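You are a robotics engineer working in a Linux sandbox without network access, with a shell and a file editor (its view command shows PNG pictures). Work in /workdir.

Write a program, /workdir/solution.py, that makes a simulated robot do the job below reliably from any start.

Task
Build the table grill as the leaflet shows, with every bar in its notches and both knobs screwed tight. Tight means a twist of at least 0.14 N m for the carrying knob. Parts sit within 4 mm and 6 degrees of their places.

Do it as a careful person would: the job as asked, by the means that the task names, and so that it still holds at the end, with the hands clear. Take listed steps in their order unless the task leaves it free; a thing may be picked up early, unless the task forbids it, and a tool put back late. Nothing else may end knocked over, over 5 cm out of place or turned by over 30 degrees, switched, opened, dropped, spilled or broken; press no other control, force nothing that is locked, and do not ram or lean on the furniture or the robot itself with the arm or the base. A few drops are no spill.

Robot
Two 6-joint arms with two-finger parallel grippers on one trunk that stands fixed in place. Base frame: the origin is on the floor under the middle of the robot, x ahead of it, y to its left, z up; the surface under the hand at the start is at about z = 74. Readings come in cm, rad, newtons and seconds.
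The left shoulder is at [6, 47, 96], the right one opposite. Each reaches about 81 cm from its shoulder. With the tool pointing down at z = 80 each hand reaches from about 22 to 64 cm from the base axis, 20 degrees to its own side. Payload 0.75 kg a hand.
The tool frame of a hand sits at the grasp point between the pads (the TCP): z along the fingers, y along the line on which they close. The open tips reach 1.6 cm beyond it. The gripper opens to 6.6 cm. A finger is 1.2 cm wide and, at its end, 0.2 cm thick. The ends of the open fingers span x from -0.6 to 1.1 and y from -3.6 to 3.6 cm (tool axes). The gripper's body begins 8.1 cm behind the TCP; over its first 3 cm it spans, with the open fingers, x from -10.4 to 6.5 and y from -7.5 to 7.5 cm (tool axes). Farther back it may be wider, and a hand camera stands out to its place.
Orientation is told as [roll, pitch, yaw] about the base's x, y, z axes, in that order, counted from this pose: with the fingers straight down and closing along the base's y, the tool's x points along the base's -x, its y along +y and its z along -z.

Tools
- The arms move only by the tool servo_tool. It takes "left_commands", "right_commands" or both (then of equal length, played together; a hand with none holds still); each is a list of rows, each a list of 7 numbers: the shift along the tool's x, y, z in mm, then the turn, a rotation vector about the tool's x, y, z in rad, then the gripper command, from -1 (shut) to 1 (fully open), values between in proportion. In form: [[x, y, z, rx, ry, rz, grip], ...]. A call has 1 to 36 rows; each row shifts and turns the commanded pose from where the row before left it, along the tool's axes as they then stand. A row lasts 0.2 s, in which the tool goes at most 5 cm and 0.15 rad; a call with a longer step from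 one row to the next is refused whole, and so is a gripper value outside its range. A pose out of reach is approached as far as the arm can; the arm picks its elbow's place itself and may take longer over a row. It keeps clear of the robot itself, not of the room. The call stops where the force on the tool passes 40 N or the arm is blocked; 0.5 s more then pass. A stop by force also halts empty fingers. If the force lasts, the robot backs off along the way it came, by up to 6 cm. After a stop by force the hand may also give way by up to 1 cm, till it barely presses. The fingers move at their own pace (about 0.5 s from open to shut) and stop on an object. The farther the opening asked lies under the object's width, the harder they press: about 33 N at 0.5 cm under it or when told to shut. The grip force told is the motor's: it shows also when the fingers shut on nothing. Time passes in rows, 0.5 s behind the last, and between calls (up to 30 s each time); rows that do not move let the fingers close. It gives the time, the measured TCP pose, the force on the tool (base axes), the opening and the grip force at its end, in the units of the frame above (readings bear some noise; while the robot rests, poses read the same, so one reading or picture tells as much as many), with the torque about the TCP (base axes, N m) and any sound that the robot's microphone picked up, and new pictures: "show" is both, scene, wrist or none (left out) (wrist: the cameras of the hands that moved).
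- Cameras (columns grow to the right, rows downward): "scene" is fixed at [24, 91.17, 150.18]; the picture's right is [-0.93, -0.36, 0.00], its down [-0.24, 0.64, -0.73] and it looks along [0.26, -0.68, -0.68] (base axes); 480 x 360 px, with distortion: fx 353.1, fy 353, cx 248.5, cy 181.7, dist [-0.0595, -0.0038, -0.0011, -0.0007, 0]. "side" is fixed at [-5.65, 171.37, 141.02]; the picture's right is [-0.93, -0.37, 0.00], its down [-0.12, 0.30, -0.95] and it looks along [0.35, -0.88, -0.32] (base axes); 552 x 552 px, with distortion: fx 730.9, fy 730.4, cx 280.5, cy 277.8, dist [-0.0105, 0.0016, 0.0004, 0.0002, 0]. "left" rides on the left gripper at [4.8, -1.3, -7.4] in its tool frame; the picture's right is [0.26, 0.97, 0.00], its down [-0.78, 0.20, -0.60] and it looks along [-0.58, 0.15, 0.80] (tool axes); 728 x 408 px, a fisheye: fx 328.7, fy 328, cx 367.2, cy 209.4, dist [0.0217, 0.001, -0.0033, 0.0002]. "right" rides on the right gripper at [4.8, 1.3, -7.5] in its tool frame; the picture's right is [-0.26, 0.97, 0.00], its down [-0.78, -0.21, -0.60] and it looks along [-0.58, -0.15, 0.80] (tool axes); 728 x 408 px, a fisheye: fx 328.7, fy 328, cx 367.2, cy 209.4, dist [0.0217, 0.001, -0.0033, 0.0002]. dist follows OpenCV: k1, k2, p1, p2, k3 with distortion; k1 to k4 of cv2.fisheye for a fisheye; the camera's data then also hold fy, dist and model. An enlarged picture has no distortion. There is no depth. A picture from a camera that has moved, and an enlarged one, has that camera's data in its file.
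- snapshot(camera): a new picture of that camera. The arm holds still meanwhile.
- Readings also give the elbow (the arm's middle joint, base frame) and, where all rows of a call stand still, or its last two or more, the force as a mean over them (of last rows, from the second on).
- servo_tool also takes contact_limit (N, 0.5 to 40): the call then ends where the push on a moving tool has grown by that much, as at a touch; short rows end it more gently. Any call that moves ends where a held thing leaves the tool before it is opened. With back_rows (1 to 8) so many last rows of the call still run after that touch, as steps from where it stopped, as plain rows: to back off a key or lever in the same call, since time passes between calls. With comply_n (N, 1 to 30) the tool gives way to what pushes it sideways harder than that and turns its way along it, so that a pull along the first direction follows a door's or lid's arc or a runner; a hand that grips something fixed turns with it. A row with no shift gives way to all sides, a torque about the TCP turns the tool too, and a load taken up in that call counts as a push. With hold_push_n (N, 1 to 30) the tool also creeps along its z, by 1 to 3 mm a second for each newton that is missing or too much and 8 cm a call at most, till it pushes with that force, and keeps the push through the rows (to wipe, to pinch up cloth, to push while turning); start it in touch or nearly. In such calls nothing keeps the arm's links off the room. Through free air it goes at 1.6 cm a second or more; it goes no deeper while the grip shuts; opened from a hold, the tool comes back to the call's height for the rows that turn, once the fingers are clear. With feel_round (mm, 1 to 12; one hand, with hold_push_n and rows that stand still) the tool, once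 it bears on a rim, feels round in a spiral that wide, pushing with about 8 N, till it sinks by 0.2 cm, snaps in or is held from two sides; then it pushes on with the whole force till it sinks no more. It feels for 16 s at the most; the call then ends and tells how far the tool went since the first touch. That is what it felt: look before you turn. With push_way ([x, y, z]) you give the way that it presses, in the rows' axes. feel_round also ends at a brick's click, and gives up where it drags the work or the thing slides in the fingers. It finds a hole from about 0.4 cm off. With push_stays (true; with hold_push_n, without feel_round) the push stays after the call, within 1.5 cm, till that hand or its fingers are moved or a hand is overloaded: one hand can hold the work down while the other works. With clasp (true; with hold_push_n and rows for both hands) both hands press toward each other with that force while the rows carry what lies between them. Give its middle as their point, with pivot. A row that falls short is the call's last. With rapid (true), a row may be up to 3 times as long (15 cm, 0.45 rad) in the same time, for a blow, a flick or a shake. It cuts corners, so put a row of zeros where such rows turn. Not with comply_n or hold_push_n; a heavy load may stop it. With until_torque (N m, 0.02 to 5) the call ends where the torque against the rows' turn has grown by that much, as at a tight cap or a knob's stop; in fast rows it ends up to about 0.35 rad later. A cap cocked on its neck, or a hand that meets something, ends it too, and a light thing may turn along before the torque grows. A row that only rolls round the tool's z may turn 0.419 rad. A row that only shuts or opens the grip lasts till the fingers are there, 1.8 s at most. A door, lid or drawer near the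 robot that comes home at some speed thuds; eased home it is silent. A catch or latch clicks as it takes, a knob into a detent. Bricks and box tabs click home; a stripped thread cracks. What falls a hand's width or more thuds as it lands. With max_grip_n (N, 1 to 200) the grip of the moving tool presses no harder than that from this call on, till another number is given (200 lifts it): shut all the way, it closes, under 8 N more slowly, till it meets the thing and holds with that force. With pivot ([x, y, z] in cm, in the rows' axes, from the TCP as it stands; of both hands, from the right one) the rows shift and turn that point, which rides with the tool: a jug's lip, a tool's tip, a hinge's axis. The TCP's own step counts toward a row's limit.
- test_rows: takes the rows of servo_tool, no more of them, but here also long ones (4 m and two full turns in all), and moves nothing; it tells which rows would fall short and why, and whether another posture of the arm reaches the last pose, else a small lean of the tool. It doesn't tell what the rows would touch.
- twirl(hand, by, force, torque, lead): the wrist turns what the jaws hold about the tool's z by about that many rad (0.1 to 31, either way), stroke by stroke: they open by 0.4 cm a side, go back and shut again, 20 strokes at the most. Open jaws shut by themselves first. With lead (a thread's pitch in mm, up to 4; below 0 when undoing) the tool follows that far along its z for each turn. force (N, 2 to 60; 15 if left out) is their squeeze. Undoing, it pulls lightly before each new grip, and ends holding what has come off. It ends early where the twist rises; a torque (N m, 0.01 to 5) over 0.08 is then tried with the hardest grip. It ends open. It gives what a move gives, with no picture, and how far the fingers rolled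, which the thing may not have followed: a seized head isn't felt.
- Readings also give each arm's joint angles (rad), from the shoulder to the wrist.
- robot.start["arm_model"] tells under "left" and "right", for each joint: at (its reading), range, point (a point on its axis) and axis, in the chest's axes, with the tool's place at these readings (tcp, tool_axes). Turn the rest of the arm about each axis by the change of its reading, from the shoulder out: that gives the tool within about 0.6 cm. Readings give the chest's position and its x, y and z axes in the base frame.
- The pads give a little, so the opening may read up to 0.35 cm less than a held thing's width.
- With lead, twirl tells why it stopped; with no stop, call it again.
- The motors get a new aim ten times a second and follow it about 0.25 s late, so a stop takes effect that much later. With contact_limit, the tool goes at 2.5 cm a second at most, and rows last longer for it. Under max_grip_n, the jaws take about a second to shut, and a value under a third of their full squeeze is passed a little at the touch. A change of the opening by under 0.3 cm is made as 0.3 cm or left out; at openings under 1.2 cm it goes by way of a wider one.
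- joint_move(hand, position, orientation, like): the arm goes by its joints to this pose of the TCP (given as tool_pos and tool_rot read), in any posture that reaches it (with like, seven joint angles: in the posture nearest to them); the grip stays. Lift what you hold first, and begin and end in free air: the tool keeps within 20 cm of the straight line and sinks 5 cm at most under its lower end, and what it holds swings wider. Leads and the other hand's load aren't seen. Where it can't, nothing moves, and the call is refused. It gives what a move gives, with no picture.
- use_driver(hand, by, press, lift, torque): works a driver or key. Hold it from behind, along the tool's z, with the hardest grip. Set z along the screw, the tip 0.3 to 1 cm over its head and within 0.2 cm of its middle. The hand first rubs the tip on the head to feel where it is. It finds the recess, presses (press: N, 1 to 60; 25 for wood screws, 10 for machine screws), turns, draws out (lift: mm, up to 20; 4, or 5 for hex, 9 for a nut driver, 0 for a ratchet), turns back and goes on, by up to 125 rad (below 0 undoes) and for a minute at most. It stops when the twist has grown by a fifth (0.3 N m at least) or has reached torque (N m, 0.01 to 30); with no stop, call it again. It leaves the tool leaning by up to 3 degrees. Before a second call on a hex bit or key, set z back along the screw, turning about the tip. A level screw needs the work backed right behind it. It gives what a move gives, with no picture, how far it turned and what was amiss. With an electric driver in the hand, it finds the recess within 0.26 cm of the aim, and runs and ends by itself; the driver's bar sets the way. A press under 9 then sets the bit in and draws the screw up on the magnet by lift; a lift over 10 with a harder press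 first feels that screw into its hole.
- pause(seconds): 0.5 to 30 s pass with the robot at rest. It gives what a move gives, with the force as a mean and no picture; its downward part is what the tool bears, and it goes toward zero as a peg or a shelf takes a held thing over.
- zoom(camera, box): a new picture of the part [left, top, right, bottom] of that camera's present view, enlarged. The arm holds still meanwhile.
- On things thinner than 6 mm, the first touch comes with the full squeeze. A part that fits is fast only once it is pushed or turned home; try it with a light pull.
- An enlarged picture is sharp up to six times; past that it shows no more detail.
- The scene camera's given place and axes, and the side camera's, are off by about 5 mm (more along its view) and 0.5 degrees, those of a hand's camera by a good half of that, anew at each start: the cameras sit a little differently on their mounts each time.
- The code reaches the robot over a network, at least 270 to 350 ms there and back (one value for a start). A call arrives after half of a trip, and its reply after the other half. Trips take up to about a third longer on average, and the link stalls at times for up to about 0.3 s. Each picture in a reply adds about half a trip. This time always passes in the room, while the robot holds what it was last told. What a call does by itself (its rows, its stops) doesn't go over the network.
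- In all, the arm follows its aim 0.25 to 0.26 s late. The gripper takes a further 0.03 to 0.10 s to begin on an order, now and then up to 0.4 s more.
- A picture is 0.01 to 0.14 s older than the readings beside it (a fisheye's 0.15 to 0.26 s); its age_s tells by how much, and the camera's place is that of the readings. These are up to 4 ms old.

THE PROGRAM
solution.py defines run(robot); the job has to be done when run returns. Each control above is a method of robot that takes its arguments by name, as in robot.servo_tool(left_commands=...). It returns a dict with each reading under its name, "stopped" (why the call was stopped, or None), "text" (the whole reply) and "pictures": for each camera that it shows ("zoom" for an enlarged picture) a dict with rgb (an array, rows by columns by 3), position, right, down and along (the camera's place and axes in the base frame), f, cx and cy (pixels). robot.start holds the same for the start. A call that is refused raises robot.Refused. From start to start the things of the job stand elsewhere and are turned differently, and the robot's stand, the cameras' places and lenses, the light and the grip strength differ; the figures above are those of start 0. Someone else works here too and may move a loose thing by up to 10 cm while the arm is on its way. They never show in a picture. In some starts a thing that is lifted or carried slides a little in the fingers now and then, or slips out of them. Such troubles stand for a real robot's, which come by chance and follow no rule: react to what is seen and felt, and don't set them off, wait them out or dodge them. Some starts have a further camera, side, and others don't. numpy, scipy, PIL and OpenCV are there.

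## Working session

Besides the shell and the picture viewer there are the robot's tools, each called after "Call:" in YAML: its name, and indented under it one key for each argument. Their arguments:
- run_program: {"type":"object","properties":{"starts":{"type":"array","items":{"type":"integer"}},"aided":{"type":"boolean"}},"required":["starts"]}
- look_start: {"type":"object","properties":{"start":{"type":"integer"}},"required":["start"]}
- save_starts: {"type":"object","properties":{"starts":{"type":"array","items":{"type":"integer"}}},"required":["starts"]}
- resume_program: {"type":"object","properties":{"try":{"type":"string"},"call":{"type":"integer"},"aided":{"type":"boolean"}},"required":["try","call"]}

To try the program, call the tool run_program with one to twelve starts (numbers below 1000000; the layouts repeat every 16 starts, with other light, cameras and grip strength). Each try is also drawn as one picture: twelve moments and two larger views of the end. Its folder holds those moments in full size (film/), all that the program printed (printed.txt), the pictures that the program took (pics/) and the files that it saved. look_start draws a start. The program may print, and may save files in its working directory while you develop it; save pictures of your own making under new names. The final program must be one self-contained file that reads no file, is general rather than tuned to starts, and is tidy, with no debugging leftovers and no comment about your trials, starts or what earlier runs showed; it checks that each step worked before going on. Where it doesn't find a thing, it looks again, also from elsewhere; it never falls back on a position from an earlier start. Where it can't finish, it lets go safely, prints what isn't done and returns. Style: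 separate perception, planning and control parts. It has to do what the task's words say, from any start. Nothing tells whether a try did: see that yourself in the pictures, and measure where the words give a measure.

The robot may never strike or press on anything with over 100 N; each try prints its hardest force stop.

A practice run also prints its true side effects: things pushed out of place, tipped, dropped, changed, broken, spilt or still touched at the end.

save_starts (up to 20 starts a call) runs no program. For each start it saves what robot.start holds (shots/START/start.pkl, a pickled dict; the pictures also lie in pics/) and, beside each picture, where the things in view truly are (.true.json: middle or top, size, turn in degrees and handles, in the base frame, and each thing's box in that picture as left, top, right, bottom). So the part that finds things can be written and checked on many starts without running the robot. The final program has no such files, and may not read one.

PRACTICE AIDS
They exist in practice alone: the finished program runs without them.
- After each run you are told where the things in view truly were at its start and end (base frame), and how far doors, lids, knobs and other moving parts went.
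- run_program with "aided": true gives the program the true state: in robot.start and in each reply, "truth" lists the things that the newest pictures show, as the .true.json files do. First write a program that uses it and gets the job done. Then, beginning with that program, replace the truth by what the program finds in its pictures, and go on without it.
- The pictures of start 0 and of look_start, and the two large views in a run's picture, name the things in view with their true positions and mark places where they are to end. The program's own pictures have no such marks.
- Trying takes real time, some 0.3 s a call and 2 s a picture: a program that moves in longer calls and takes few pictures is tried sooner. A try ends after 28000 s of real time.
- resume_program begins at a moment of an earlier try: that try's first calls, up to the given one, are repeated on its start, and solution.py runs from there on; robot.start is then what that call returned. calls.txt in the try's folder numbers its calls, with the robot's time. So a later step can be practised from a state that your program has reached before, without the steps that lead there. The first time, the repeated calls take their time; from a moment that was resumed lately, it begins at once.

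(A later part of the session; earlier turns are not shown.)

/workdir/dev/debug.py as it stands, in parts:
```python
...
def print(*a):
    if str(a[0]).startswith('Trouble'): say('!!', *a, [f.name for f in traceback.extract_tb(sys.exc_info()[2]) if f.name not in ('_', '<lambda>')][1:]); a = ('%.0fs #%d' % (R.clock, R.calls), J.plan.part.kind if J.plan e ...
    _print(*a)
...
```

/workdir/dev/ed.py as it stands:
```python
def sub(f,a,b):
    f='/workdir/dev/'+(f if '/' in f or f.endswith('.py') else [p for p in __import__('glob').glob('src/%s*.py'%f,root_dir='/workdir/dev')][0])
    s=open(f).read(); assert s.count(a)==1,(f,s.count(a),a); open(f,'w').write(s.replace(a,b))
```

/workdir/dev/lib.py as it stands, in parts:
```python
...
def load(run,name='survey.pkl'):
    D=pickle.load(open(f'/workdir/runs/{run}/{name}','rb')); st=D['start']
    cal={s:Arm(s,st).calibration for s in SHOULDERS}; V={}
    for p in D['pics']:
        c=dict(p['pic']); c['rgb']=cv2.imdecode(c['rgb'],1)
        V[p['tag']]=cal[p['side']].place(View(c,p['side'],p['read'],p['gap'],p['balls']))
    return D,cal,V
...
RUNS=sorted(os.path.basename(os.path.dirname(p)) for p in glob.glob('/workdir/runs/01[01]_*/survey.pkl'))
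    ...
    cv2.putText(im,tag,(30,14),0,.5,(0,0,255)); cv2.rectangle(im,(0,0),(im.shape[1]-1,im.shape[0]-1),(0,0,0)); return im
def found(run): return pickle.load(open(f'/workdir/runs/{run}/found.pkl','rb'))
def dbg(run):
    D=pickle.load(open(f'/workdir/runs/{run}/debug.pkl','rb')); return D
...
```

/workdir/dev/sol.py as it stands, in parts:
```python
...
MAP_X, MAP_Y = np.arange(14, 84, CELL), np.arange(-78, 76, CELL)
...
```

```bash
cd /workdir/dev; python3 - <<'E'
from ed import sub
sub('lib.py',"def found(run): return pickle.load(open(f'/workdir/runs/{run}/found.pkl','rb'))","def found(run):\n    a,b=pickle.load(open(f'/workdir/runs/{run}/found.pkl','rb')); return a,b[:len(MAP_X)]")
E
export OMP_NUM_THREADS=1; R=$(python3 -c "from lib import *; print(*RUNS)"); set -- $R; (python3 dry.py ${@:1:7} > /tmp/a.txt 2>&1 &  python3 dry.py ${@:8} > /tmp/b.txt 2>&1; wait); cat /tmp/a.txt /tmp/b.txt
```

```text
start3 ok 20s way 5504 kno*L10/1 DRAG(38,0,-81) briL0/0 briL20/0 briR10/0 briL20/0 cupR10/0 gutR10/0 fraR0/0 fraR40/4 beaR10/4 beaR0/0 barL10/0 barL10/2 barL0/0 barL30/2 barL0/2 barR30/2 bacR20/3 knoR0/0 knoL0/0
start4 ok 21s way 6190 kno*L20/1 kno*R10/0 bri*R30/2 DRAG(38,-6,-95) briL0/0 briR0/0 briL20/2 cupL10/0 gutR0/2 fraR30/2 fraR0/0 beaR0/0 beaR0/0 barL20/0 barL20/2 barL10/2 barL30/2 barR0/0 barL20/0 barR10/2 barL10/0 bacR10/0 knoL0/0 knoR0/0
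start16 ok 16s way 5306 cup*L10/0 DRAG(38,2,-75) briL10/0 briR10/2 briL10/0 briL0/0 cupL0/0 gutR10/0 fraR10/2 fraR30/4 beaR20/4 beaR0/0 barL10/0 barL10/0 barL30/2 barL10/0 barR10/2 barL10/0 barL10/2 bacR30/3 knoR0/0 knoL0/0
start17 ok 24s way 5559 kno*R0/0 bri*R10/0 DRAG(34,-8,179) briR10/0 briL10/2 briL20/2 cupR10/0 gutR10/2 fraR10/2 fraR0/0 beaR0/0 beaR0/0 barL10/2 barL10/0 barL10/2 barL20/0 barL20/2 barL30/2 bacR0/0 knoR0/0 knoR0/0
start18 ok 26s way 6621 kno*L20/0 kno*R10/0 cup*R10/0 DRAG(34,-6,-93) briL0/0 briR0/0 briL10/0 briL20/3 cupR10/0 gutR10/0 fraR20/0 fraR0/0 beaR0/0 beaR0/0 barL10/0 barL0/2 barL10/2 barL30/0 barR0/0 barL10/0 barR0/2 barL10/0 bacR0/0 knoL0/0 knoR0/0
start19 ok 18s way 5397 kno*L10/1 DRAG(34,-2,-81) briL0/0 briR10/2 briL10/0 briL10/0 cupR10/0 gutR0/0 fraR30/0 fraR0/0 beaR0/0 beaR0/0 barR30/2 barL40/0 barL20/0 barL10/0 barL0/0 barL10/2 bacR10/0 knoL0/0 knoR0/0
start21 ok 22s way 5775 kno*R10/1 kno*L10/0 cup*L10/0 DRAG(38,0,-80) briL0/0 briR20/2 briL10/0 briL0/0 cupL10/0 gutR20/2 fraR10/2 fraR30/4 beaR10/4 beaR0/0 barL20/0 barL20/0 barL0/0 barL40/0 barL20/2 barR10/2 barL10/0 bacR20/3 knoR0/0 knoL0/0
start23 ok 21s way 5107 kno*L10/1 kno*R20/0 DRAG(34,2,-77) briL20/2 briL10/0 briL0/0 cupL10/0 gutR10/0 fraR0/0 fraR30/4 beaR10/4 beaR0/0 barL0/0 barL0/0 barL20/0 barL0/0 barR10/2 barL0/0 barL10/2 bacR20/3 knoR0/0 knoL0/0
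start24 ok 30s way 5029 kno*R10/0 cup*R10/0 DRAG(36,-12,-167) briR20/3 briL20/2 briL30/2 cupR10/0 gutR10/0 fraR10/2 fraR0/0 beaR0/0 beaR0/0 barL30/2 barL30/2 barL30/0 barL20/2 barL20/2 barL20/2 bacR0/0 knoR0/0 knoR0/0
start25 ok 29s way 6114 kno*L50/0 cup*R10/0 DRAG(34,-4,-91) briL0/0 briR10/0 briL0/0 briL10/2 cupR10/0 gutR10/2 fraR20/4 fraR0/0 beaR0/0 beaR0/0 barL10/0 barL10/0 barL10/2 barL20/0 barL30/2 barR0/2 barL0/0 bacR10/0 knoL0/0 knoR0/0
start26 ok 28s way 5441 kno*R10/0 kno*R10/0 cup*R10/0 DRAG(36,-10,-177) briL30/3 briL10/2 briL20/2 cupR10/0 gutR10/0 fraR10/2 fraR0/0 beaR0/0 beaR0/0 barL10/2 barL20/0 barL20/2 barL20/2 barL30/2 barL40/2 bacR0/0 knoR0/0 knoR0/0
Trouble: no arm can bring a bar to its place.
start27 TROUBLE 'recover' ['recover'] 21s way 4654 kno*L20/0 cup*R0/0 bri*L10/0 DRAG(38,-6,-94) briL10/0 briR10/2 briL10/0 briL20/2 cupR0/0 gutR10/2 fraR30/2 fraR0/0 beaR0/0 beaR0/0 barL10/0 barL10/2 barL20/2 barL30/2
   joint room -0.07 right seat
   joint room -0.07 right seat
start30 ok 17s way 6047 kno*L10/0 kno*R20/1 DRAG(38,2,-74) briL10/0 briR10/2 briL10/0 briL0/0 cupR0/0 gutR10/2 fraR10/2 fraR40/2 fraR10/2 beaR20/4 beaR0/0 barL10/0 barL10/0 barL30/2 barL10/0 barR10/2 barL10/0 barL10/2 bacR30/3 knoR0/0 knoL0/0
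start31 ok 19s way 5237 kno*R10/0 cup*R10/0 DRAG(36,-6,-14) briL30/3 briL10/0 briL20/2 cupR10/0 gutR10/0 fraR10/2 fraR0/0 beaR0/0 beaR0/0 barL40/2 barL30/2 barL20/0 barL10/2 barL10/0 barL10/2 bacR20/0 knoR0/0 knoR0/0
```

Call:
run_program:
  starts: [3,24,17,31]
  aided: true

```text
start 3: the program ran to its end; ended at 4219 s after 1639 calls; force stops 0; side effects: none; picture: runs/018_start3/film.png
truly, at the start (base frame, cm): grill firebox middle [40.6, -1.7, 78.1], turned -89.0 degrees; fire brick middle [28.8, 47.0, 75.3], turned -161.0 degrees; fire brick middle [25.5, 33.0, 75.3], turned 91.0 degrees; fire brick middle [26.9, 16.7, 75.3], turned -99.0 degrees; end frame middle [40.0, -18.5, 80.4], turned 0.0 degrees; notched bearer middle [40.0, -27.1, 76.2], turned 0.0 degrees; end frame middle [40.0, -22.8, 80.4], turned 0.0 degrees; notched bearer middle [40.0, -31.1, 76.2], turned 0.0 degrees; grill bar middle [53.0, 37.9, 75.0], turned -90.0 degrees; grill bar middle [57.7, 45.5, 75.0], turned 92.0 degrees; grill bar middle [48.1, 32.6, 75.0], turned -80.0 degrees; grill bar middle [45.3, 27.1, 75.0], turned -89.0 degrees; grill bar middle [55.6, -7.5, 75.0], turned -175.0 degrees; grill bar middle [47.5, 18.3, 75.0], turned 110.0 degrees; grease cup middle [23.3, -12.7, 75.6], turned 45.0 degrees; grease gutter middle [59.2, -45.5, 74.8], turned 76.0 degrees
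truly, at the end (base frame, cm): grill firebox middle [37.0, 0.1, 78.1], turned -81.0 degrees; fire brick middle [39.4, -6.7, 77.7], turned 99.0 degrees; fire brick middle [38.3, 0.3, 77.7], turned -81.0 degrees; fire brick middle [37.1, 7.5, 77.7], turned 99.0 degrees; end frame middle [35.6, 11.9, 83.1], turned 10.0 degrees; notched bearer middle [42.7, 0.9, 83.4], turned -80.0 degrees; end frame middle [40.1, -11.7, 81.8], turned 9.0 degrees; notched bearer middle [33.4, -0.7, 84.5], turned -81.0 degrees; grill bar middle [38.0, 1.8, 85.1], turned -80.0 degrees; grill bar middle [38.6, -1.7, 84.9], turned 101.0 degrees; grill bar middle [39.2, -5.3, 84.8], turned -80.0 degrees; grill bar middle [37.4, 5.4, 85.3], turned 100.0 degrees; grill bar middle [39.8, -8.8, 84.6], turned 100.0 degrees; grill bar middle [36.8, 8.9, 85.5], turned -80.0 degrees; grease cup middle [29.3, -1.0, 78.0], turned -126.0 degrees; grease gutter middle [29.9, -1.0, 82.0], turned 99.0 degrees
722s #341 bearer Trouble: the arm was stopped: stopped in row 7 (right hand): the held thing left the tool; the commanded pose is now the measured one.
1500s #679 knob Trouble: the knob did not stay in its seat.
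1718s #742 knob Trouble: the knob did not stay in its seat.
1932s #808 knob Trouble: the knob did not stay in its seat.
2210s #903 knob Trouble: the knob did not stay in its seat.
2557s #1020 knob Trouble: the knob did not stay in its seat.
2624s #1055  Trouble: no arm can bring a knob to its place.
2950s #1161  Trouble: a knob is missing.
3138s #1241  Trouble: a knob is missing.
3349s #1320  Trouble: a knob is missing.
3558s #1399  Trouble: a knob is missing.
3767s #1478  Trouble: a knob is missing.
3975s #1557  Trouble: a knob is missing.
4185s #1636  Trouble: a knob is missing.
Not done: 1 x knob not in place.
4219s #1639 end
real 4899 s

start 24: the program did not end by itself; ended at 1843 s after 850 calls; force stops 0; side effects: none; picture: runs/018_start24/film.png
truly, at the start (base frame, cm): grill firebox middle [49.4, -11.1, 78.1], turned -87.0 degrees; fire brick middle [35.3, 32.0, 75.3], turned 139.0 degrees; fire brick middle [34.8, 18.6, 75.3], turned -99.0 degrees; fire brick middle [34.9, 8.0, 75.3], turned -80.0 degrees; end frame middle [39.2, -33.2, 80.4], turned 26.0 degrees; notched bearer middle [43.0, -40.9, 76.2], turned 26.0 degrees; end frame middle [41.1, -37.1, 80.4], turned 26.0 degrees; notched bearer middle [44.7, -44.5, 76.2], turned 26.0 degrees; grill bar middle [65.7, 37.2, 75.0], turned -103.0 degrees; grill bar middle [51.8, 29.3, 75.0], turned -85.0 degrees; grill bar middle [54.8, 22.3, 75.0], turned -84.0 degrees; grill bar middle [50.9, 16.7, 75.0], turned -89.0 degrees; grill bar middle [50.2, 12.3, 75.0], turned -90.0 degrees; grill bar middle [53.8, 5.1, 75.0], turned -92.0 degrees; grease cup middle [34.4, -12.4, 75.6], turned 132.0 degrees; grease gutter middle [50.5, -64.2, 74.8], turned -163.0 degrees
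truly, at the end (base frame, cm): grill firebox middle [36.3, -8.7, 78.1], turned 179.0 degrees; fire brick middle [36.3, -10.1, 77.7], turned 179.0 degrees; fire brick middle [29.1, -9.9, 77.7], turned -1.0 degrees; fire brick middle [43.5, -10.1, 77.7], turned -1.0 degrees; end frame middle [48.3, -10.1, 81.8], turned -91.0 degrees; notched bearer middle [36.2, -14.8, 83.3], turned -1.0 degrees; end frame middle [24.2, -9.8, 81.8], turned 89.0 degrees; notched bearer middle [36.3, -5.1, 83.3], turned 179.0 degrees; grill bar middle [34.5, -9.7, 84.4], turned 180.0 degrees; grill bar middle [27.3, -9.7, 84.4], turned 180.0 degrees; grill bar middle [30.9, -9.7, 84.4], turned 180.0 degrees; grill bar middle [45.0, -8.3, 83.0], turned 175.0 degrees; grill bar middle [41.1, -8.3, 82.7], turned 168.0 degrees; grill bar middle [38.1, -9.8, 84.4], turned 180.0 degrees; grease cup middle [36.3, -0.9, 78.0], turned 149.0 degrees; grease gutter middle [36.4, -1.5, 82.0], turned 179.0 degrees
194s #75 cup Trouble: the fingers missed the cup.
774s #342 gutter Trouble: the gutter did not stay in its seat.
1619s #759 back plate Trouble: the back plate is not seen in the hand.
1662s #780 back plate Trouble: the back plate has turned too far in the fingers.

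start 17: the program ran to its end; ended at 3571 s after 1462 calls; force stops 1, the hardest at 42 N; side effects: none; picture: runs/018_start17/film.png
truly, at the start (base frame, cm): grill firebox middle [44.6, -5.7, 78.1], turned -92.0 degrees; fire brick middle [26.4, 32.4, 75.3], turned 172.0 degrees; fire brick middle [28.2, 20.4, 75.3], turned -88.0 degrees; fire brick middle [26.5, -0.9, 75.3], turned -57.0 degrees; end frame middle [41.0, -23.2, 80.4], turned 2.0 degrees; notched bearer middle [41.3, -31.8, 76.2], turned 2.0 degrees; end frame middle [41.2, -27.5, 80.4], turned 2.0 degrees; notched bearer middle [41.5, -35.8, 76.2], turned 2.0 degrees; grill bar middle [48.6, 41.3, 75.0], turned -141.0 degrees; grill bar middle [44.1, 31.3, 75.0], turned -93.0 degrees; grill bar middle [41.9, 26.8, 75.0], turned 91.0 degrees; grill bar middle [45.5, 22.9, 75.0], turned -90.0 degrees; grill bar middle [47.0, 18.5, 75.0], turned -98.0 degrees; grill bar middle [41.1, 13.4, 75.0], turned -84.0 degrees; grease cup middle [22.1, -26.9, 75.6], turned 152.0 degrees; grease gutter middle [49.7, -45.9, 74.8], turned -176.0 degrees
truly, at the end (base frame, cm): grill firebox middle [34.1, -6.4, 78.1], turned 178.0 degrees; fire brick middle [26.9, -7.3, 77.7], turned -2.0 degrees; fire brick middle [34.1, -7.7, 77.7], turned -2.0 degrees; fire brick middle [41.3, -7.8, 77.7], turned -2.0 degrees; end frame middle [22.0, -7.3, 81.8], turned 88.0 degrees; notched bearer middle [34.2, -2.8, 83.3], turned 178.0 degrees; end frame middle [46.1, -8.0, 81.8], turned -92.0 degrees; notched bearer middle [33.9, -12.4, 83.3], turned -2.0 degrees; grill bar middle [25.0, -7.3, 84.4], turned 178.0 degrees; grill bar middle [35.8, -7.7, 84.4], turned -2.0 degrees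; grill bar middle [39.4, -7.8, 84.4], turned 178.0 degrees; grill bar middle [28.6, -7.4, 84.4], turned 178.0 degrees; grill bar middle [32.2, -7.6, 84.4], turned 178.0 degrees; grill bar middle [41.5, 13.6, 75.0], turned -84.0 degrees; grease cup middle [34.4, 1.5, 78.0], turned 65.0 degrees; grease gutter middle [34.4, 0.9, 82.0], turned -2.0 degrees
461s #215 cup Trouble: the fingers missed the cup.
1291s #625 bar Trouble: the arm was stopped: stopped in row 9 (left hand): the force on the tool passed its limit at 42 N (the readings are from after the stop); the commanded pose is now the measured one.
1334s #646 bar Trouble: the bar has turned too far in the fingers.
1576s #743  Trouble: a bar is missing.
1779s #818  Trouble: a bar is missing.
1980s #893  Trouble: a bar is missing.
2181s #968  Trouble: a bar is missing.
2383s #1043  Trouble: a bar is missing.
2585s #1118  Trouble: a bar is missing.
2778s #1187  Trouble: a bar is missing.
2966s #1254  Trouble: a bar is missing.
3153s #1322  Trouble: a bar is missing.
3345s #1390  Trouble: a bar is missing.
3537s #1458  Trouble: a bar is missing.
Not done: 1 x bar not in place, 1 x back plate not in place, 2 x knob not in place.
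3571s #1462 end
real 4059 s

start 31: the program ran to its end; ended at 2566 s after 1090 calls; force stops 4, the hardest at 47 N; side effects: none; picture: runs/018_start31/film.png
truly, at the start (base frame, cm): grill firebox middle [44.6, 1.4, 78.1], turned 2.0 degrees; fire brick middle [27.4, 45.5, 75.3], turned 175.0 degrees; fire brick middle [51.1, 54.4, 75.3], turned 89.0 degrees; fire brick middle [29.0, 18.3, 75.3], turned -79.0 degrees; end frame middle [43.0, -22.0, 80.4], turned 11.0 degrees; notched bearer middle [44.7, -30.4, 76.2], turned 11.0 degrees; end frame middle [43.9, -26.2, 80.4], turned 11.0 degrees; notched bearer middle [45.5, -34.3, 76.2], turned 11.0 degrees; grill bar middle [31.3, 30.7, 75.0], turned -137.0 degrees; grill bar middle [51.4, 44.4, 75.0], turned -62.0 degrees; grill bar middle [46.3, 35.1, 75.0], turned -81.0 degrees; grill bar middle [52.4, 27.2, 75.0], turned -88.0 degrees; grill bar middle [48.4, 22.6, 75.0], turned -90.0 degrees; grill bar middle [59.5, 15.5, 75.0], turned -89.0 degrees; grease cup middle [27.9, 2.3, 75.6], turned -61.0 degrees; grease gutter middle [58.9, -45.7, 74.8], turned 170.0 degrees
truly, at the end (base frame, cm): grill firebox middle [31.3, 3.0, 78.1], turned -89.0 degrees; fire brick middle [32.8, -4.2, 77.7], turned 91.0 degrees; fire brick middle [32.5, 10.2, 77.7], turned -89.0 degrees; fire brick middle [32.6, 3.1, 77.7], turned 91.0 degrees; end frame middle [32.3, 15.1, 81.8], turned 1.0 degrees; notched bearer middle [27.7, 3.1, 83.3], turned 91.0 degrees; end frame middle [32.7, -8.9, 81.8], turned 1.0 degrees; notched bearer middle [37.3, 3.2, 83.3], turned -89.0 degrees; grill bar middle [31.9, 30.2, 75.0], turned -175.0 degrees; grill bar middle [50.8, 4.5, 74.9],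 turned -124.0 degrees; grill bar middle [46.8, 31.0, 74.9], turned -87.0 degrees; grill bar middle [52.5, 26.0, 75.9], turned -110.0 degrees; grill bar middle [49.2, 27.0, 75.0], turned -66.0 degrees; grill bar middle [60.0, 15.5, 75.0], turned -90.0 degrees; grease cup middle [23.5, 2.9, 78.0], turned -172.0 degrees; grease gutter middle [24.1, 3.1, 82.0], turned -89.0 degrees
142s #57 knob Trouble: the arm was stopped: stopped in row 29 (right hand): the held thing left the tool; the commanded pose is now the measured one.
1071s #498 bar Trouble: the bar has turned too far in the fingers.
1124s #521 bar Trouble: the bar has turned too far in the fingers.
1257s #567  Trouble: the firebox is not where it was.
1501s #683 bar Trouble: the bar does not go into its seat.
1597s #721 bar Trouble: the arm was stopped: stopped in row 6 (left hand): the force on the tool passed its limit at 47 N (the readings are from after the stop); the commanded pose is now the measured one.
1739s #777 bar Trouble: the arm was stopped: stopped in row 6 (left hand): the held thing left the tool; the commanded pose is now the measured one.
1842s #818 bar Trouble: the arm was stopped: stopped in row 7 (left hand): the force on the tool passed its limit at 43 N (the readings are from after the stop); the commanded pose is now the measured one.
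1960s #867 bar Trouble: the arm was stopped: stopped in row 7 (left hand): the force on the tool passed its limit at 45 N (the readings are from after the stop); the commanded pose is now the measured one.
2080s #915 bar Trouble: the arm was stopped: stopped in row 8 (left hand): the held thing left the tool; the commanded pose is now the measured one.
2206s #967 bar Trouble: the bar is not seen in the hand.
2268s #990 bar Trouble: the bar has turned too far in the fingers.
2442s #1051 bar Trouble: the bar is not seen in the hand.
2533s #1080 bar Trouble: the bar is not seen in the hand.
Not done: 5 x bar not in place, 1 x back plate not in place, 2 x knob not in place.
2566s #1090 end
real 3074 s
```

View /workdir/runs/018_start3/film.png

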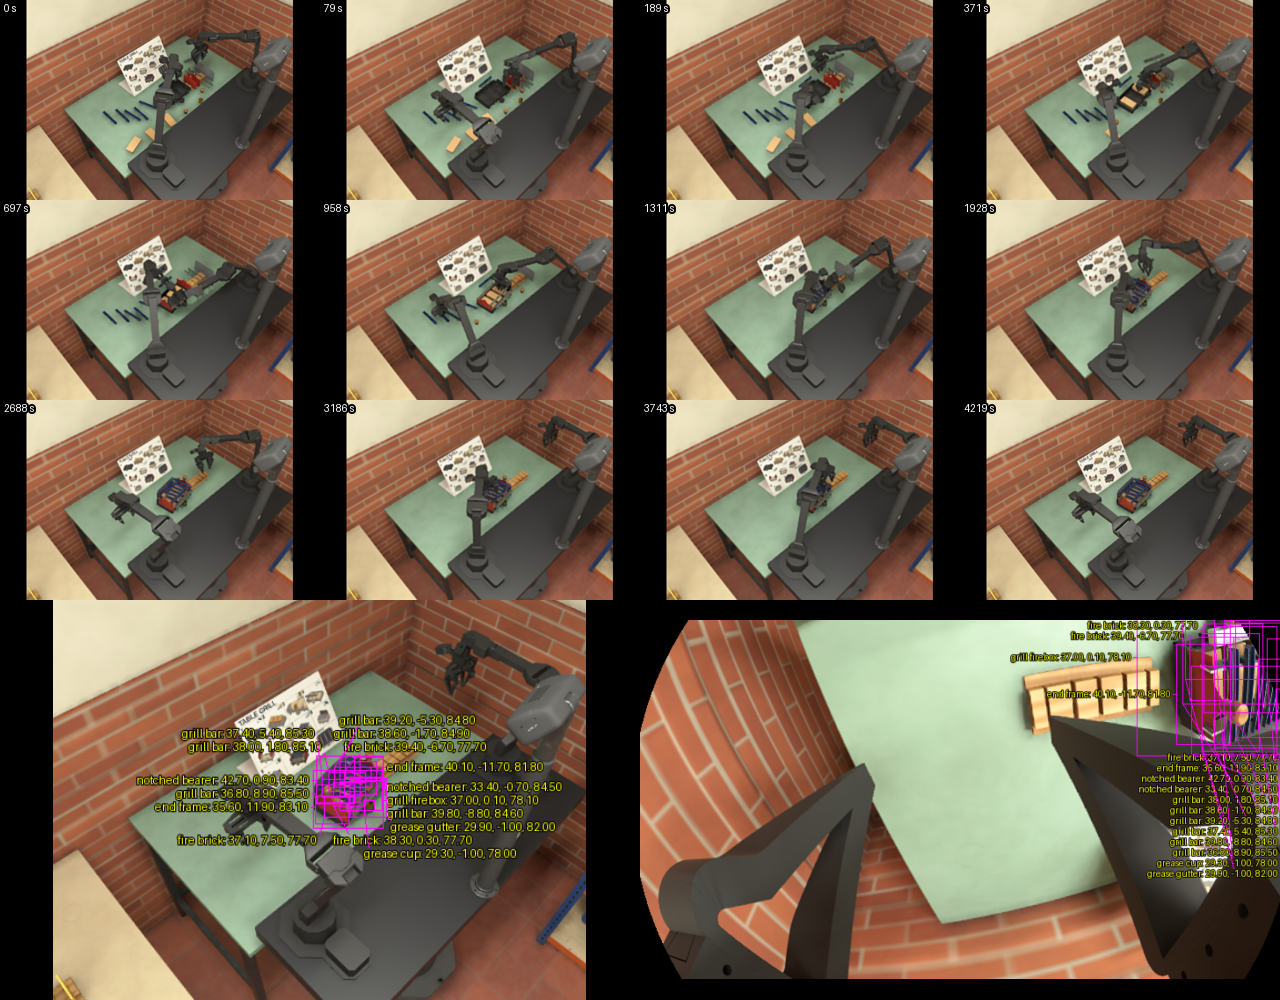

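```bash
cd /workdir/runs/018_start3; ls | head -30; grep -n "" log.txt | sed -n '/== frame/,$p' | cut -c1-230 | head -90
```

```text
calls.txt
debug.pkl
film
film.png
log.txt
pics
printed.txt
solution.py
state1134.pkl
state118.pkl
state149.pkl
state178.pkl
state212.pkl
state241.pkl
state269.pkl
state299.pkl
state330.pkl
state376.pkl
state403.pkl
state445.pkl
state46.pkl
state474.pkl
state502.pkl
state531.pkl
state559.pkl
state587.pkl
state621.pkl
state64.pkl
state650.pkl
state714.pkl
87: 577s #269 == frame right from [ 39.74 -22.97] to seat [12.05  0.  ] tilt 0 tip [0. 0. 6.]
88: 584s #272   locate 80 frame 0.81/187 [0.0 -0.3 0.7 | -0.1 0.0 0.1]
89: 592s #276   rehearse [-0.6 -0.5  0.3] in 1
90: 597s #278   pushed right off [0.4 0.3 0.7] [-0.4 0.3 -0.7 | 0.1 -0.2 0.3]
91: 598s #279   closed [0.6]
92: 611s #284   gauge 82 81 anch 0.71/591 0.69/360 0.79/214[1.7 -0.5 1.1 | -0.7 -0.4 -0.0] 0.76/67[-0.8 0.4 0.0 | -0.1 -0.1 -0.0] seat [1.0 -2.7 44.3 | -1.3 -0.6 -0.0]
93: 622s #289   rehearse [-1.3 -0.1 -1.5] in 2
94: 622s #291   gauge 84 83 anch 0.73/530 0.65/365 0.78/184[0.2 0.0 -0.2 | 0.1 0.2 -0.0] 0.78/67[-0.3 -0.1 -0.0 | -0.1 -0.1 -0.0] seat [-1.4 -0.0 30.5 | -0.0 0.4 -0.1]
95: 628s #293   pushed right off [0.2 0.4 1.9] [-0.2 0.4 -1.9 | 0.0 -0.1 0.1]
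96: 628s #295   gauge 86 85 anch 0.78/374 0.65/415 0.78/125[-0.1 0.0 0.3 | -0.0 0.2 -0.0] 0.77/46[0.0 -0.0 -0.2 | 0.1 -0.0 0.0] seat [0.1 0.6 -0.1 | 0.1 0.0 -0.1]
97: 634s #299   gauge 88 87 anch 0.71/530 0.67/415 0.76/168[-0.1 0.1 0.2 | -0.7 0.1 -0.1] 0.71/125[-0.2 -0.3 0.0 | 0.1 -0.1 0.0] seat [-0.2 0.4 0.2 | -0.4 0.0 -0.1]
98: 634s #299 == frame right from [ 39.79 -18.67] to seat [-12.05   0.  ] tilt 40 tip [-3.6  0.   5.7]
99: 646s #303   locate 89 frame 0.86/156 [-0.3 -0.8 -0.7 | -0.3 -0.1 0.2]
100: 654s #307   rehearse [0.6 0.5 1.2] in 1
101: 658s #309   pushed right off [0.3 0.5 0.8] [-0.7 0.5 -0.4 | -0.0 0.1 -0.1]
102: 660s #310   closed [0.35]
103: 673s #315   gauge 91 90 anch 0.66/653 0.63/586 0.82/234[-1.7 0.2 0.5 | 0.2 0.1 -0.0] 0.91/78[0.1 0.1 -0.0 | 0.0 -0.0 -0.0] seat [3.2 -0.6 39.8 | -0.9 0.3 -0.4]
104: 685s #320   rehearse [ 0.2 -0.1  1.7] in 2
105: 685s #322   gauge 93 92 anch 0.67/653 0.65/602 0.81/236[0.5 0.0 -0.1 | -0.1 -0.3 -0.1] 0.96/77[-0.0 -0.0 0.1 | 0.1 0.1 0.2] seat [0.2 -0.4 33.9 | 0.3 0.1 0.3]
106: 691s #324   pushed right off [-1.   0.4  2.3] [-0.8 0.5 -2.4 | -0.1 -0.4 -0.0]
107: 691s #326   gauge 95 94 anch 0.68/505 0.65/654 0.80/173[-0.1 0.0 0.3 | -0.0 0.1 -0.1] 0.86/43[0.0 -0.1 -0.2 | -0.3 -0.2 0.0] seat [-0.8 0.8 0.6 | -0.3 -0.3 0.0]
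108: 697s #330   gauge 97 96 anch 0.64/700 0.65/654 0.82/208[0.4 -0.5 -0.4 | 0.5 0.1 -0.1] 0.81/93[-0.0 0.3 -0.6 | -0.4 -0.1 -0.1] seat [-0.4 0.6 -0.4 | -0.3 -0.3 -0.1]
109: 697s #330 == bearer right from [ 39.68 -27.27] to seat [0.  4.8] tilt 10 tip [3.6 0.  0.8]
110: 706s #333   locate 98 bearer 0.86/182 [0.2 -0.5 0.5 | -2.2 -0.0 -0.1]
111: 714s #337   rehearse [-0.2  0.2  2.1] in 1
112: 718s #339   pushed right off [-0.7 -0.3  0.6] [0.8 -0.3 -0.4 | -0.1 0.2 0.1]
113: 720s #340   closed [0.35]
114: 722s #341 REPLY servo_tool stopped in row 7 (right hand): the held thing left the tool; the commanded pose is now the measured one None
115: 722s #341 !! Trouble: the arm was stopped: stopped in row 7 (right hand): the held thing left the tool; the commanded pose is now the measured one. ['assemble', 'carry_out', 'take', 'slide', 'follow']
116: 722s #341 == recover
117: 791s #376   recovered firebox:1 brick:3 cup:1 gutter:1 frame:2 bearer:2 bar:6 back plate:1 knob:2 rack:1 leaflet:1
118: 791s #376 == bearer right from [ 39.57 -27.37] to seat [0.  4.8] tilt 20 tip [3.6 0.  0.8]
119: 810s #378   locate 114 bearer 0.86/179 [0.2 0.3 0.8 | -1.8 -0.0 -0.1]
120: 819s #382   rehearse [-0.6  0.5  0.2] in 1
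121: 823s #384   pushed right off [-1.1 -0.7 -0.1] [1.0 -0.7 0.5 | 0.2 0.1 -0.2]
122: 824s #385   closed [0.35]
123: 838s #390   gauge 116 115 anch 0.70/700 0.67/700 0.88/249[0.2 1.0 -1.5 | 1.0 -0.3 -0.3] 0.93/56[-0.4 -0.7 0.3 | -0.8 0.0 0.1] seat [1.5 -2.0 33.6 | 0.2 -0.8 0.2]
124: 846s #393   rehearse [ 1.3 -0.7 -0.1] in 1
125: 846s #395   gauge 118 117 anch 0.69/700 0.67/700 0.87/237[0.3 0.6 -0.4 | 0.8 -0.1 -0.0] 0.93/56[-0.4 -0.6 0.3 | -0.8 0.0 0.1] seat [1.1 1.5 23.6 | -0.2 -0.2 -0.4]
126: 852s #397   pushed right off [-0.3  0.2  2.3] [1.0 -0.2 -2.0 | -0.0 0.3 -0.1]
127: 852s #399   gauge 120 119 anch 0.69/665 0.69/688 0.85/200[0.2 0.2 0.1 | 0.2 0.0 0.0] 0.95/57[-0.2 -0.1 0.1 | -0.3 -0.0 -0.0] seat [-0.5 -0.1 0.2 | -0.1 0.2 0.2]
128: 858s #403   gauge 122 121 anch 0.68/700 0.68/700 0.86/263[-0.0 -0.0 -0.2 | 0.4 -0.1 0.0] 0.89/186[0.4 -0.1 0.1 | -0.3 -0.1 -0.1] seat [-0.1 -0.2 0.1 | -0.0 -0.0 0.1]
129: 858s #403 == bearer right from [ 39.6  -31.45] to seat [ 0.  -4.8] tilt 0 tip [0.  0.  1.6]
130: 865s #406   locate 123 bearer 0.85/203 [0.3 1.1 0.9 | -1.6 -0.0 -0.0]
131: 873s #410   rehearse [-0.5  0.9  0.1] in 1
132: 877s #412   pushed right off [-0.2  0.4  0.2] [0.2 0.4 -0.3 | 0.1 -0.1 0.2]
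133: 879s #413   closed [0.35]
134: 892s #418   gauge 125 124 anch 0.71/424 0.64/700 0.85/264[-0.6 1.7 -0.4 | 1.0 -0.1 -0.3] 0.89/49[-0.3 -1.3 0.3 | -1.1 0.1 0.3] seat [-0.4 1.0 33.8 | 0.2 -0.9 0.0]
135: 904s #423   rehearse [ 0.2 -0.7 -0.5] in 2
136: 904s #425   gauge 127 126 anch 0.68/454 0.66/700 0.86/273[0.1 1.0 -0.1 | 0.7 -0.1 -0.1] 0.86/53[-0.2 -1.0 0.3 | -0.6 0.1 0.1] seat [0.6 0.0 23.5 | 0.3 -0.2 -0.2]
137: 910s #427   pushed right off [0.5 0.9 7.1] [0.8 0.6 -7.1 | -0.3 0.5 -0.1]
138: 910s #429   gauge 129 128 anch 0.67/455 0.64/700 0.86/267[0.3 1.3 -0.3 | 0.9 1.8 -0.2] 0.93/50[-0.3 -1.3 0.4 | -0.8 0.1 0.2] seat [-1.2 0.3 5.4 | 0.5 2.4 -0.1]
139: 918s #430   pushed right off [1.2 2.3 9.1] [1.8 1.5 -9.2 | -0.6 0.5 0.3]
140: 918s #432   gauge 131 130 anch 0.61/437 0.59/700 0.89/267[0.1 1.5 0.2 | 0.7 1.9 -0.7] 0.90/50[-0.4 -1.4 0.4 | -0.8 0.1 0.2] seat [-2.3 1.7 5.4 | 0.6 2.4 -0.7]
141: 925s #435   rehearse [ 0.2 -0.2 -0.7] in 1
142: 925s #437   gauge 133 132 anch 0.64/434 0.62/700 0.87/273[0.3 1.1 -0.4 | 0.5 -0.1 0.2] 0.90/53[-0.3 -1.1 0.3 | -0.5 0.1 0.2] seat [0.4 0.4 23.4 | -0.1 -0.0 0.4]
143: 931s #439   pushed right off [-0.6  0.4  2.3] [0.3 -0.6 -2.4 | 0.4 -0.1 -0.1]
144: 931s #441   gauge 135 134 anch 0.60/418 0.59/700 0.87/275[0.4 1.0 -0.3 | 1.1 0.2 0.1] 0.92/53[-0.3 -1.1 0.3 | -0.9 0.0 0.1] seat [-0.8 -0.7 0.4 | -0.3 0.0 0.2]
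145: 937s #445   gauge 137 136 anch 0.69/582 0.60/700 0.87/285[0.7 1.0 -0.4 | 1.6 -0.0 -0.1] 0.92/157[-0.3 -1.1 0.3 | -0.7 0.1 0.0] seat [-0.5 -0.8 0.4 | 0.7 0.1 0.1]
146: 937s #445 == bar left from [53.41 37.38] to seat [-1.8  0. ] tilt 10 tip [ 0.  -0.   0.9]
147: 944s #447   locate 138 bar 0.79/283 [-0.1 -0.1 -1.1 | 0.1 -0.0 0.2]
148: 952s #451   rehearse [ 0.8 -2.   0. ] in 1
149: 957s #453   pushed left off [-0.2 -1.1 -0.9] [0.3 -1.1 0.8 | -0.1 0.2 -0.3]
150: 958s #454   closed [1.73]
151: 976s #461   gauge 140 139 anch 0.59/588 0.73/519 0.77/319[-0.7 -0.1 0.3 | -0.6 0.0 -0.4] 0.77/253[0.0 0.1 -0.1 | 0.2 0.0 0.1] seat [4.5 3.6 34.5 | -0.4 -1.6 0.5]
152: 985s #464   rehearse [-0.   0.7 -1.5] in 1
153: 985s #466   gauge 142 141 anch 0.59/531 0.71/605 0.81/313[0.1 -0.8 0.6 | 0.0 0.0 -0.2] 0.78/243[0.1 0.7 -0.5 | -0.0 0.1 0.2] seat [0.4 1.1 15.4 | 0.5 -0.4 0.1]
154: 991s #468   pushed left off [ 0.2 -0.1  2.5] [-0.6 -0.1 -2.4 | 0.1 0.0 -0.1]
155: 991s #470   gauge 144 143 anch 0.59/493 0.69/626 0.86/270[0.3 -0.4 0.4 | -0.0 0.2 0.2] 0.77/257[0.2 0.4 -0.4 | 0.0 -0.1 -0.2] seat [0.8 -0.3 0.3 | -0.2 0.1 -0.1]
156: 997s #474   gauge 146 145 anch 0.62/657 0.68/664 0.89/313[0.4 -0.1 -0.2 | 0.2 0.0 0.4] 0.77/273[-0.1 0.3 -0.5 | 0.1 -0.2 -0.7] seat [1.1 -0.1 -0.4 | 0.1 -0.0 -0.4]
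157: 997s #474 == bar left from [45.56 26.7 ] to seat [-5.4  0. ] tilt 0 tip [0.  0.  0.9]
158:1003s #477   locate 147 bar 0.84/285 [-0.1 -0.6 -1.1 | 0.0 -0.0 0.0]
159:1011s #481   rehearse [ 0.3 -1.5  1.3] in 1
160:1016s #483   pushed left off [ 0.5 -0.2  0.2] [-0.5 -0.2 -0.2 | 0.2 0.2 0.6]
161:1017s #484   closed [1.73]
162:1030s #489   gauge 149 148 anch 0.57/700 0.71/582 0.79/319[0.0 0.9 -0.8 | -0.2 -0.3 0.1] 0.80/257[-0.1 -1.0 -0.1 | -0.1 -0.1 -0.1] seat [-0.7 -2.8 29.3 | -0.9 0.7 -0.0]
163:1039s #492   rehearse [0.4 0.4 0.5] in 1
164:1039s #494   gauge 151 150 anch 0.58/700 0.72/600 0.78/321[-0.7 0.7 -0.1 | 0.1 -0.0 0.0] 0.80/257[-0.0 -0.7 -0.0 | -0.1 -0.1 -0.0] seat [-0.6 -0.3 17.7 | 0.2 -0.0 0.4]
165:1045s #496   pushed left off [1.7 0.2 1.8] [1.7 0.1 -1.8 | 0.0 0.1 0.3]
166:1045s #498   gauge 153 152 anch 0.61/657 0.71/700 0.84/180[0.0 0.1 0.3 | -0.3 0.0 -0.1] 0.81/255[0.0 -0.2 -0.1 | 0.1 -0.1 0.1] seat [-1.5 0.1 -0.3 | -0.0 0.0 -0.4]
167:1051s #502   gauge 155 154 anch 0.62/700 0.72/700 0.85/212[0.1 0.1 0.1 | -0.3 0.1 0.0] 0.76/289[0.2 -0.2 0.1 | -0.1 -0.0 -0.1] seat [-1.2 0.0 -0.1 | -0.3 0.1 -0.4]
168:1051s #502 == bar left from [58.24 44.7 ] to seat [1.8 0. ] tilt 10 tip [-2.   0.   0.9]
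169:1061s #505   locate 156 bar 0.75/332 [-0.9 1.5 -1.7 | 0.0 0.0 0.1]
170:1069s #509   rehearse [ 0.5 -2.2 -0.7] in 1
171:1074s #511   pushed left off [ 0.2 -0.8 -0. ] [-0.1 -0.8 0.0 | 0.2 0.0 -0.2]
172:1075s #512   closed [1.73]
173:1094s #518   gauge 158 157 anch 0.67/700 0.68/700 0.85/341[0.7 -0.2 1.3 | -0.3 -0.2 -0.2] 0.73/304[0.0 0.3 -0.0 | 0.2 0.2 0.4] seat [8.5 2.7 38.5 | 0.5 -2.2 1.2]
174:1104s #521   rehearse [ 0.1  1.  -0.4] in 1
175:1104s #523   gauge 160 159 anch 0.67/700 0.65/700 0.83/342[0.6 -0.1 0.9 | -0.3 -0.1 -0.1] 0.76/311[-0.2 0.1 -0.6 | 0.2 0.2 0.1] seat [0.7 1.3 17.0 | 0.1 -0.5 0.0]
176:1110s #525   pushed left off [ 1.5 -0.4  2.4] [-1.8 -0.6 -2.1 | -0.1 -0.1 -0.2]
```

```bash
cd /workdir/runs/018_start3; sed -n '/== back plate/,$p' log.txt | cut -c1-900 | head -48
```

```text
1314s #621 == back plate right from [ 39.55 -35.45] to seat [0.   8.14] tilt 30 tip [0.  0.  9.2]
1325s #624   locate 192 back plate 0.90/196 [-0.1 -1.9 0.2 | -3.8 0.0 0.1]
1333s #628   rehearse [0.6 0.5 0.9] in 1
1337s #630   pushed right off [-0.6  0.9 -0.6] [0.2 0.9 0.8 | -0.1 0.2 -0.3]
1339s #631   closed [0.2]
1358s #637   gauge 194 193 anch 0.71/700 0.75/700 0.80/124[-0.7 0.4 0.0 | 0.5 -0.3 -0.1] 0.99/60[0.1 -0.1 -0.2 | -0.3 -0.0 0.0] seat [3.9 11.6 35.5 | 0.1 -1.9 0.2]
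1370s #640   rehearse [ 0.3 -1.1 -0.8] in 1
1370s #642   gauge 196 195 anch 0.72/700 0.74/700 0.87/88[-0.3 0.1 0.1 | 0.1 0.3 0.1] 0.94/60[-0.0 -0.0 -0.1 | -0.0 -0.1 -0.1] seat [0.6 0.2 27.3 | 0.2 -0.1 -0.4]
1377s #644   pushed right off [-0.2  0.5  1.9] [1.4 -0.2 -1.4 | 0.0 0.3 0.1]
1377s #646   gauge 198 197 anch 0.76/700 0.72/700 0.94/64[0.5 -0.0 0.2 | 0.1 -0.5 -0.0] 0.95/31[0.4 0.3 -0.2 | 0.2 -0.0 -0.0] seat [0.0 0.1 -0.1 | 0.2 -0.2 0.0]
1383s #650   gauge 200 199 anch 0.69/700 0.73/700 0.93/126[-0.1 1.0 0.7 | -0.7 0.1 -0.0] 0.85/148[0.3 0.0 -1.0 | -1.0 -0.2 -0.2] seat [0.2 1.2 -0.4 | -1.5 -0.3 -0.2]
1383s #650 == knob right from [ 28.79 -21.09] to seat [12.05  0.  ] tilt 0 tip [-0.4   0.    1.05]
1391s #653   locate 201 knob 0.82/86 [0.1 -0.6 -0.6 | -0.0 -0.1 0.0]
1399s #657   rehearse [0.4 1.4 1. ] in 1
1403s #659   pushed right off [1.3 0.1 0.2] [-1.3 0.1 -0.2 | 0.0 -0.2 -0.2]
1405s #660   closed [2.83]
1417s #665   gauge 203 202 anch 0.70/489 0.76/428 0.67/81[-1.9 0.6 -0.6 | -0.4 -0.1 0.0] 0.81/84[1.5 -0.3 0.8 | 0.2 -0.2 -0.2] seat [-0.9 -1.5 32.1 | -0.2 -0.4 0.5]
1428s #668   rehearse [ 1.  -1.1 -0.3] in 1
1428s #670   gauge 205 204 anch 0.71/487 0.67/587 0.73/82[-0.5 0.4 -0.8 | -0.0 0.2 -0.1] 0.85/80[0.5 -0.4 0.9 | 0.2 -0.1 -0.5] seat [1.1 0.6 17.8 | 0.0 0.3 -0.2]
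1434s #672   pushed right off [-1.4  3.5  8.1] [3.6 -0.9 -8.1 | -0.3 0.9 0.3]
1434s #674   gauge 207 206 anch 0.71/446 0.60/625 0.79/84[-0.3 0.2 -0.1 | 0.0 -3.0 -0.0] 0.87/86[0.2 -0.3 0.5 | -0.1 0.1 -0.1] seat [-2.0 -0.7 6.6 | 0.2 -2.2 -0.3]
1496s #675   twirl {'by': 25.0, 'force': 15, 'torque': 0.22, 'lead': 1.0} [-3.9 -1.8 -11.4 | 1.1 -2.1 19.2] clock: 1495.5
left_tool_pos: [34.06, 0.8, 91.37]
left_tool_rot: [0.396, -0.461, -1.428]
left_force: [1.2, -1.6, -1.6]
left_mean force: [1.51, -2.88, -1.3]
left_ft_torque: [-0.03, 0.04, 0.02]
left_finger_gap: 6.6
left_grip_force: 0.2
left_joint angles: [1.114, 0.391, 0.0, 1.649, -0.443, 0.595, 0.086]
left_elbow: [13.5, 31.81, 121.5]
right_tool_pos: [39.84, -11.44, 90.22]
right_tool_rot: [0.007, -0.011, -1.783]
right_force: [-1.6, -2.4, -0.6]
right_mean force: [-2.0, -1.99, -1.29]
right_ft_torque: [0.05, -0.02, -0.01]
right_finger_gap: 6.58
right_grip_force: 0.1
right_joint angles: [0.815, 0.536, 0.0, 1.325, -0.012, 1.285, 2.599]
right_elbow: [20.0, -32.11, 118.8]
chest position: [0.01, 0.0, 95.99]
chest axes: [[1.0, 0.0, 0.0], [0.0, 1.0, 0.0], [0.0, 0.0, 1.0]]
fingers rolled: 9.774
strokes: 4
1500s #679   gauge 209 208 anch 0.73/606 0.63/624 0.76/99[1.3 -0.2 -1.6 | 0.5 1.4 0.1] 0.87/86[1.1 0.4 -0.1 | -0.1 0.1 -0.2] seat [0.4 -0.5 4.9 | 0.7 -0.7 -0.4]
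1500s #679 !! Trouble: the knob did not stay in its seat. ['assemble', 'carry_out', 'deliver', 'confirm']
1500s #679 == recover
1568s #714   recovered firebox:1 brick:3 cup:1 gutter:1 frame:2 bearer:2 bar:6 back plate:1 knob:2 rack:1 leaflet:1
```

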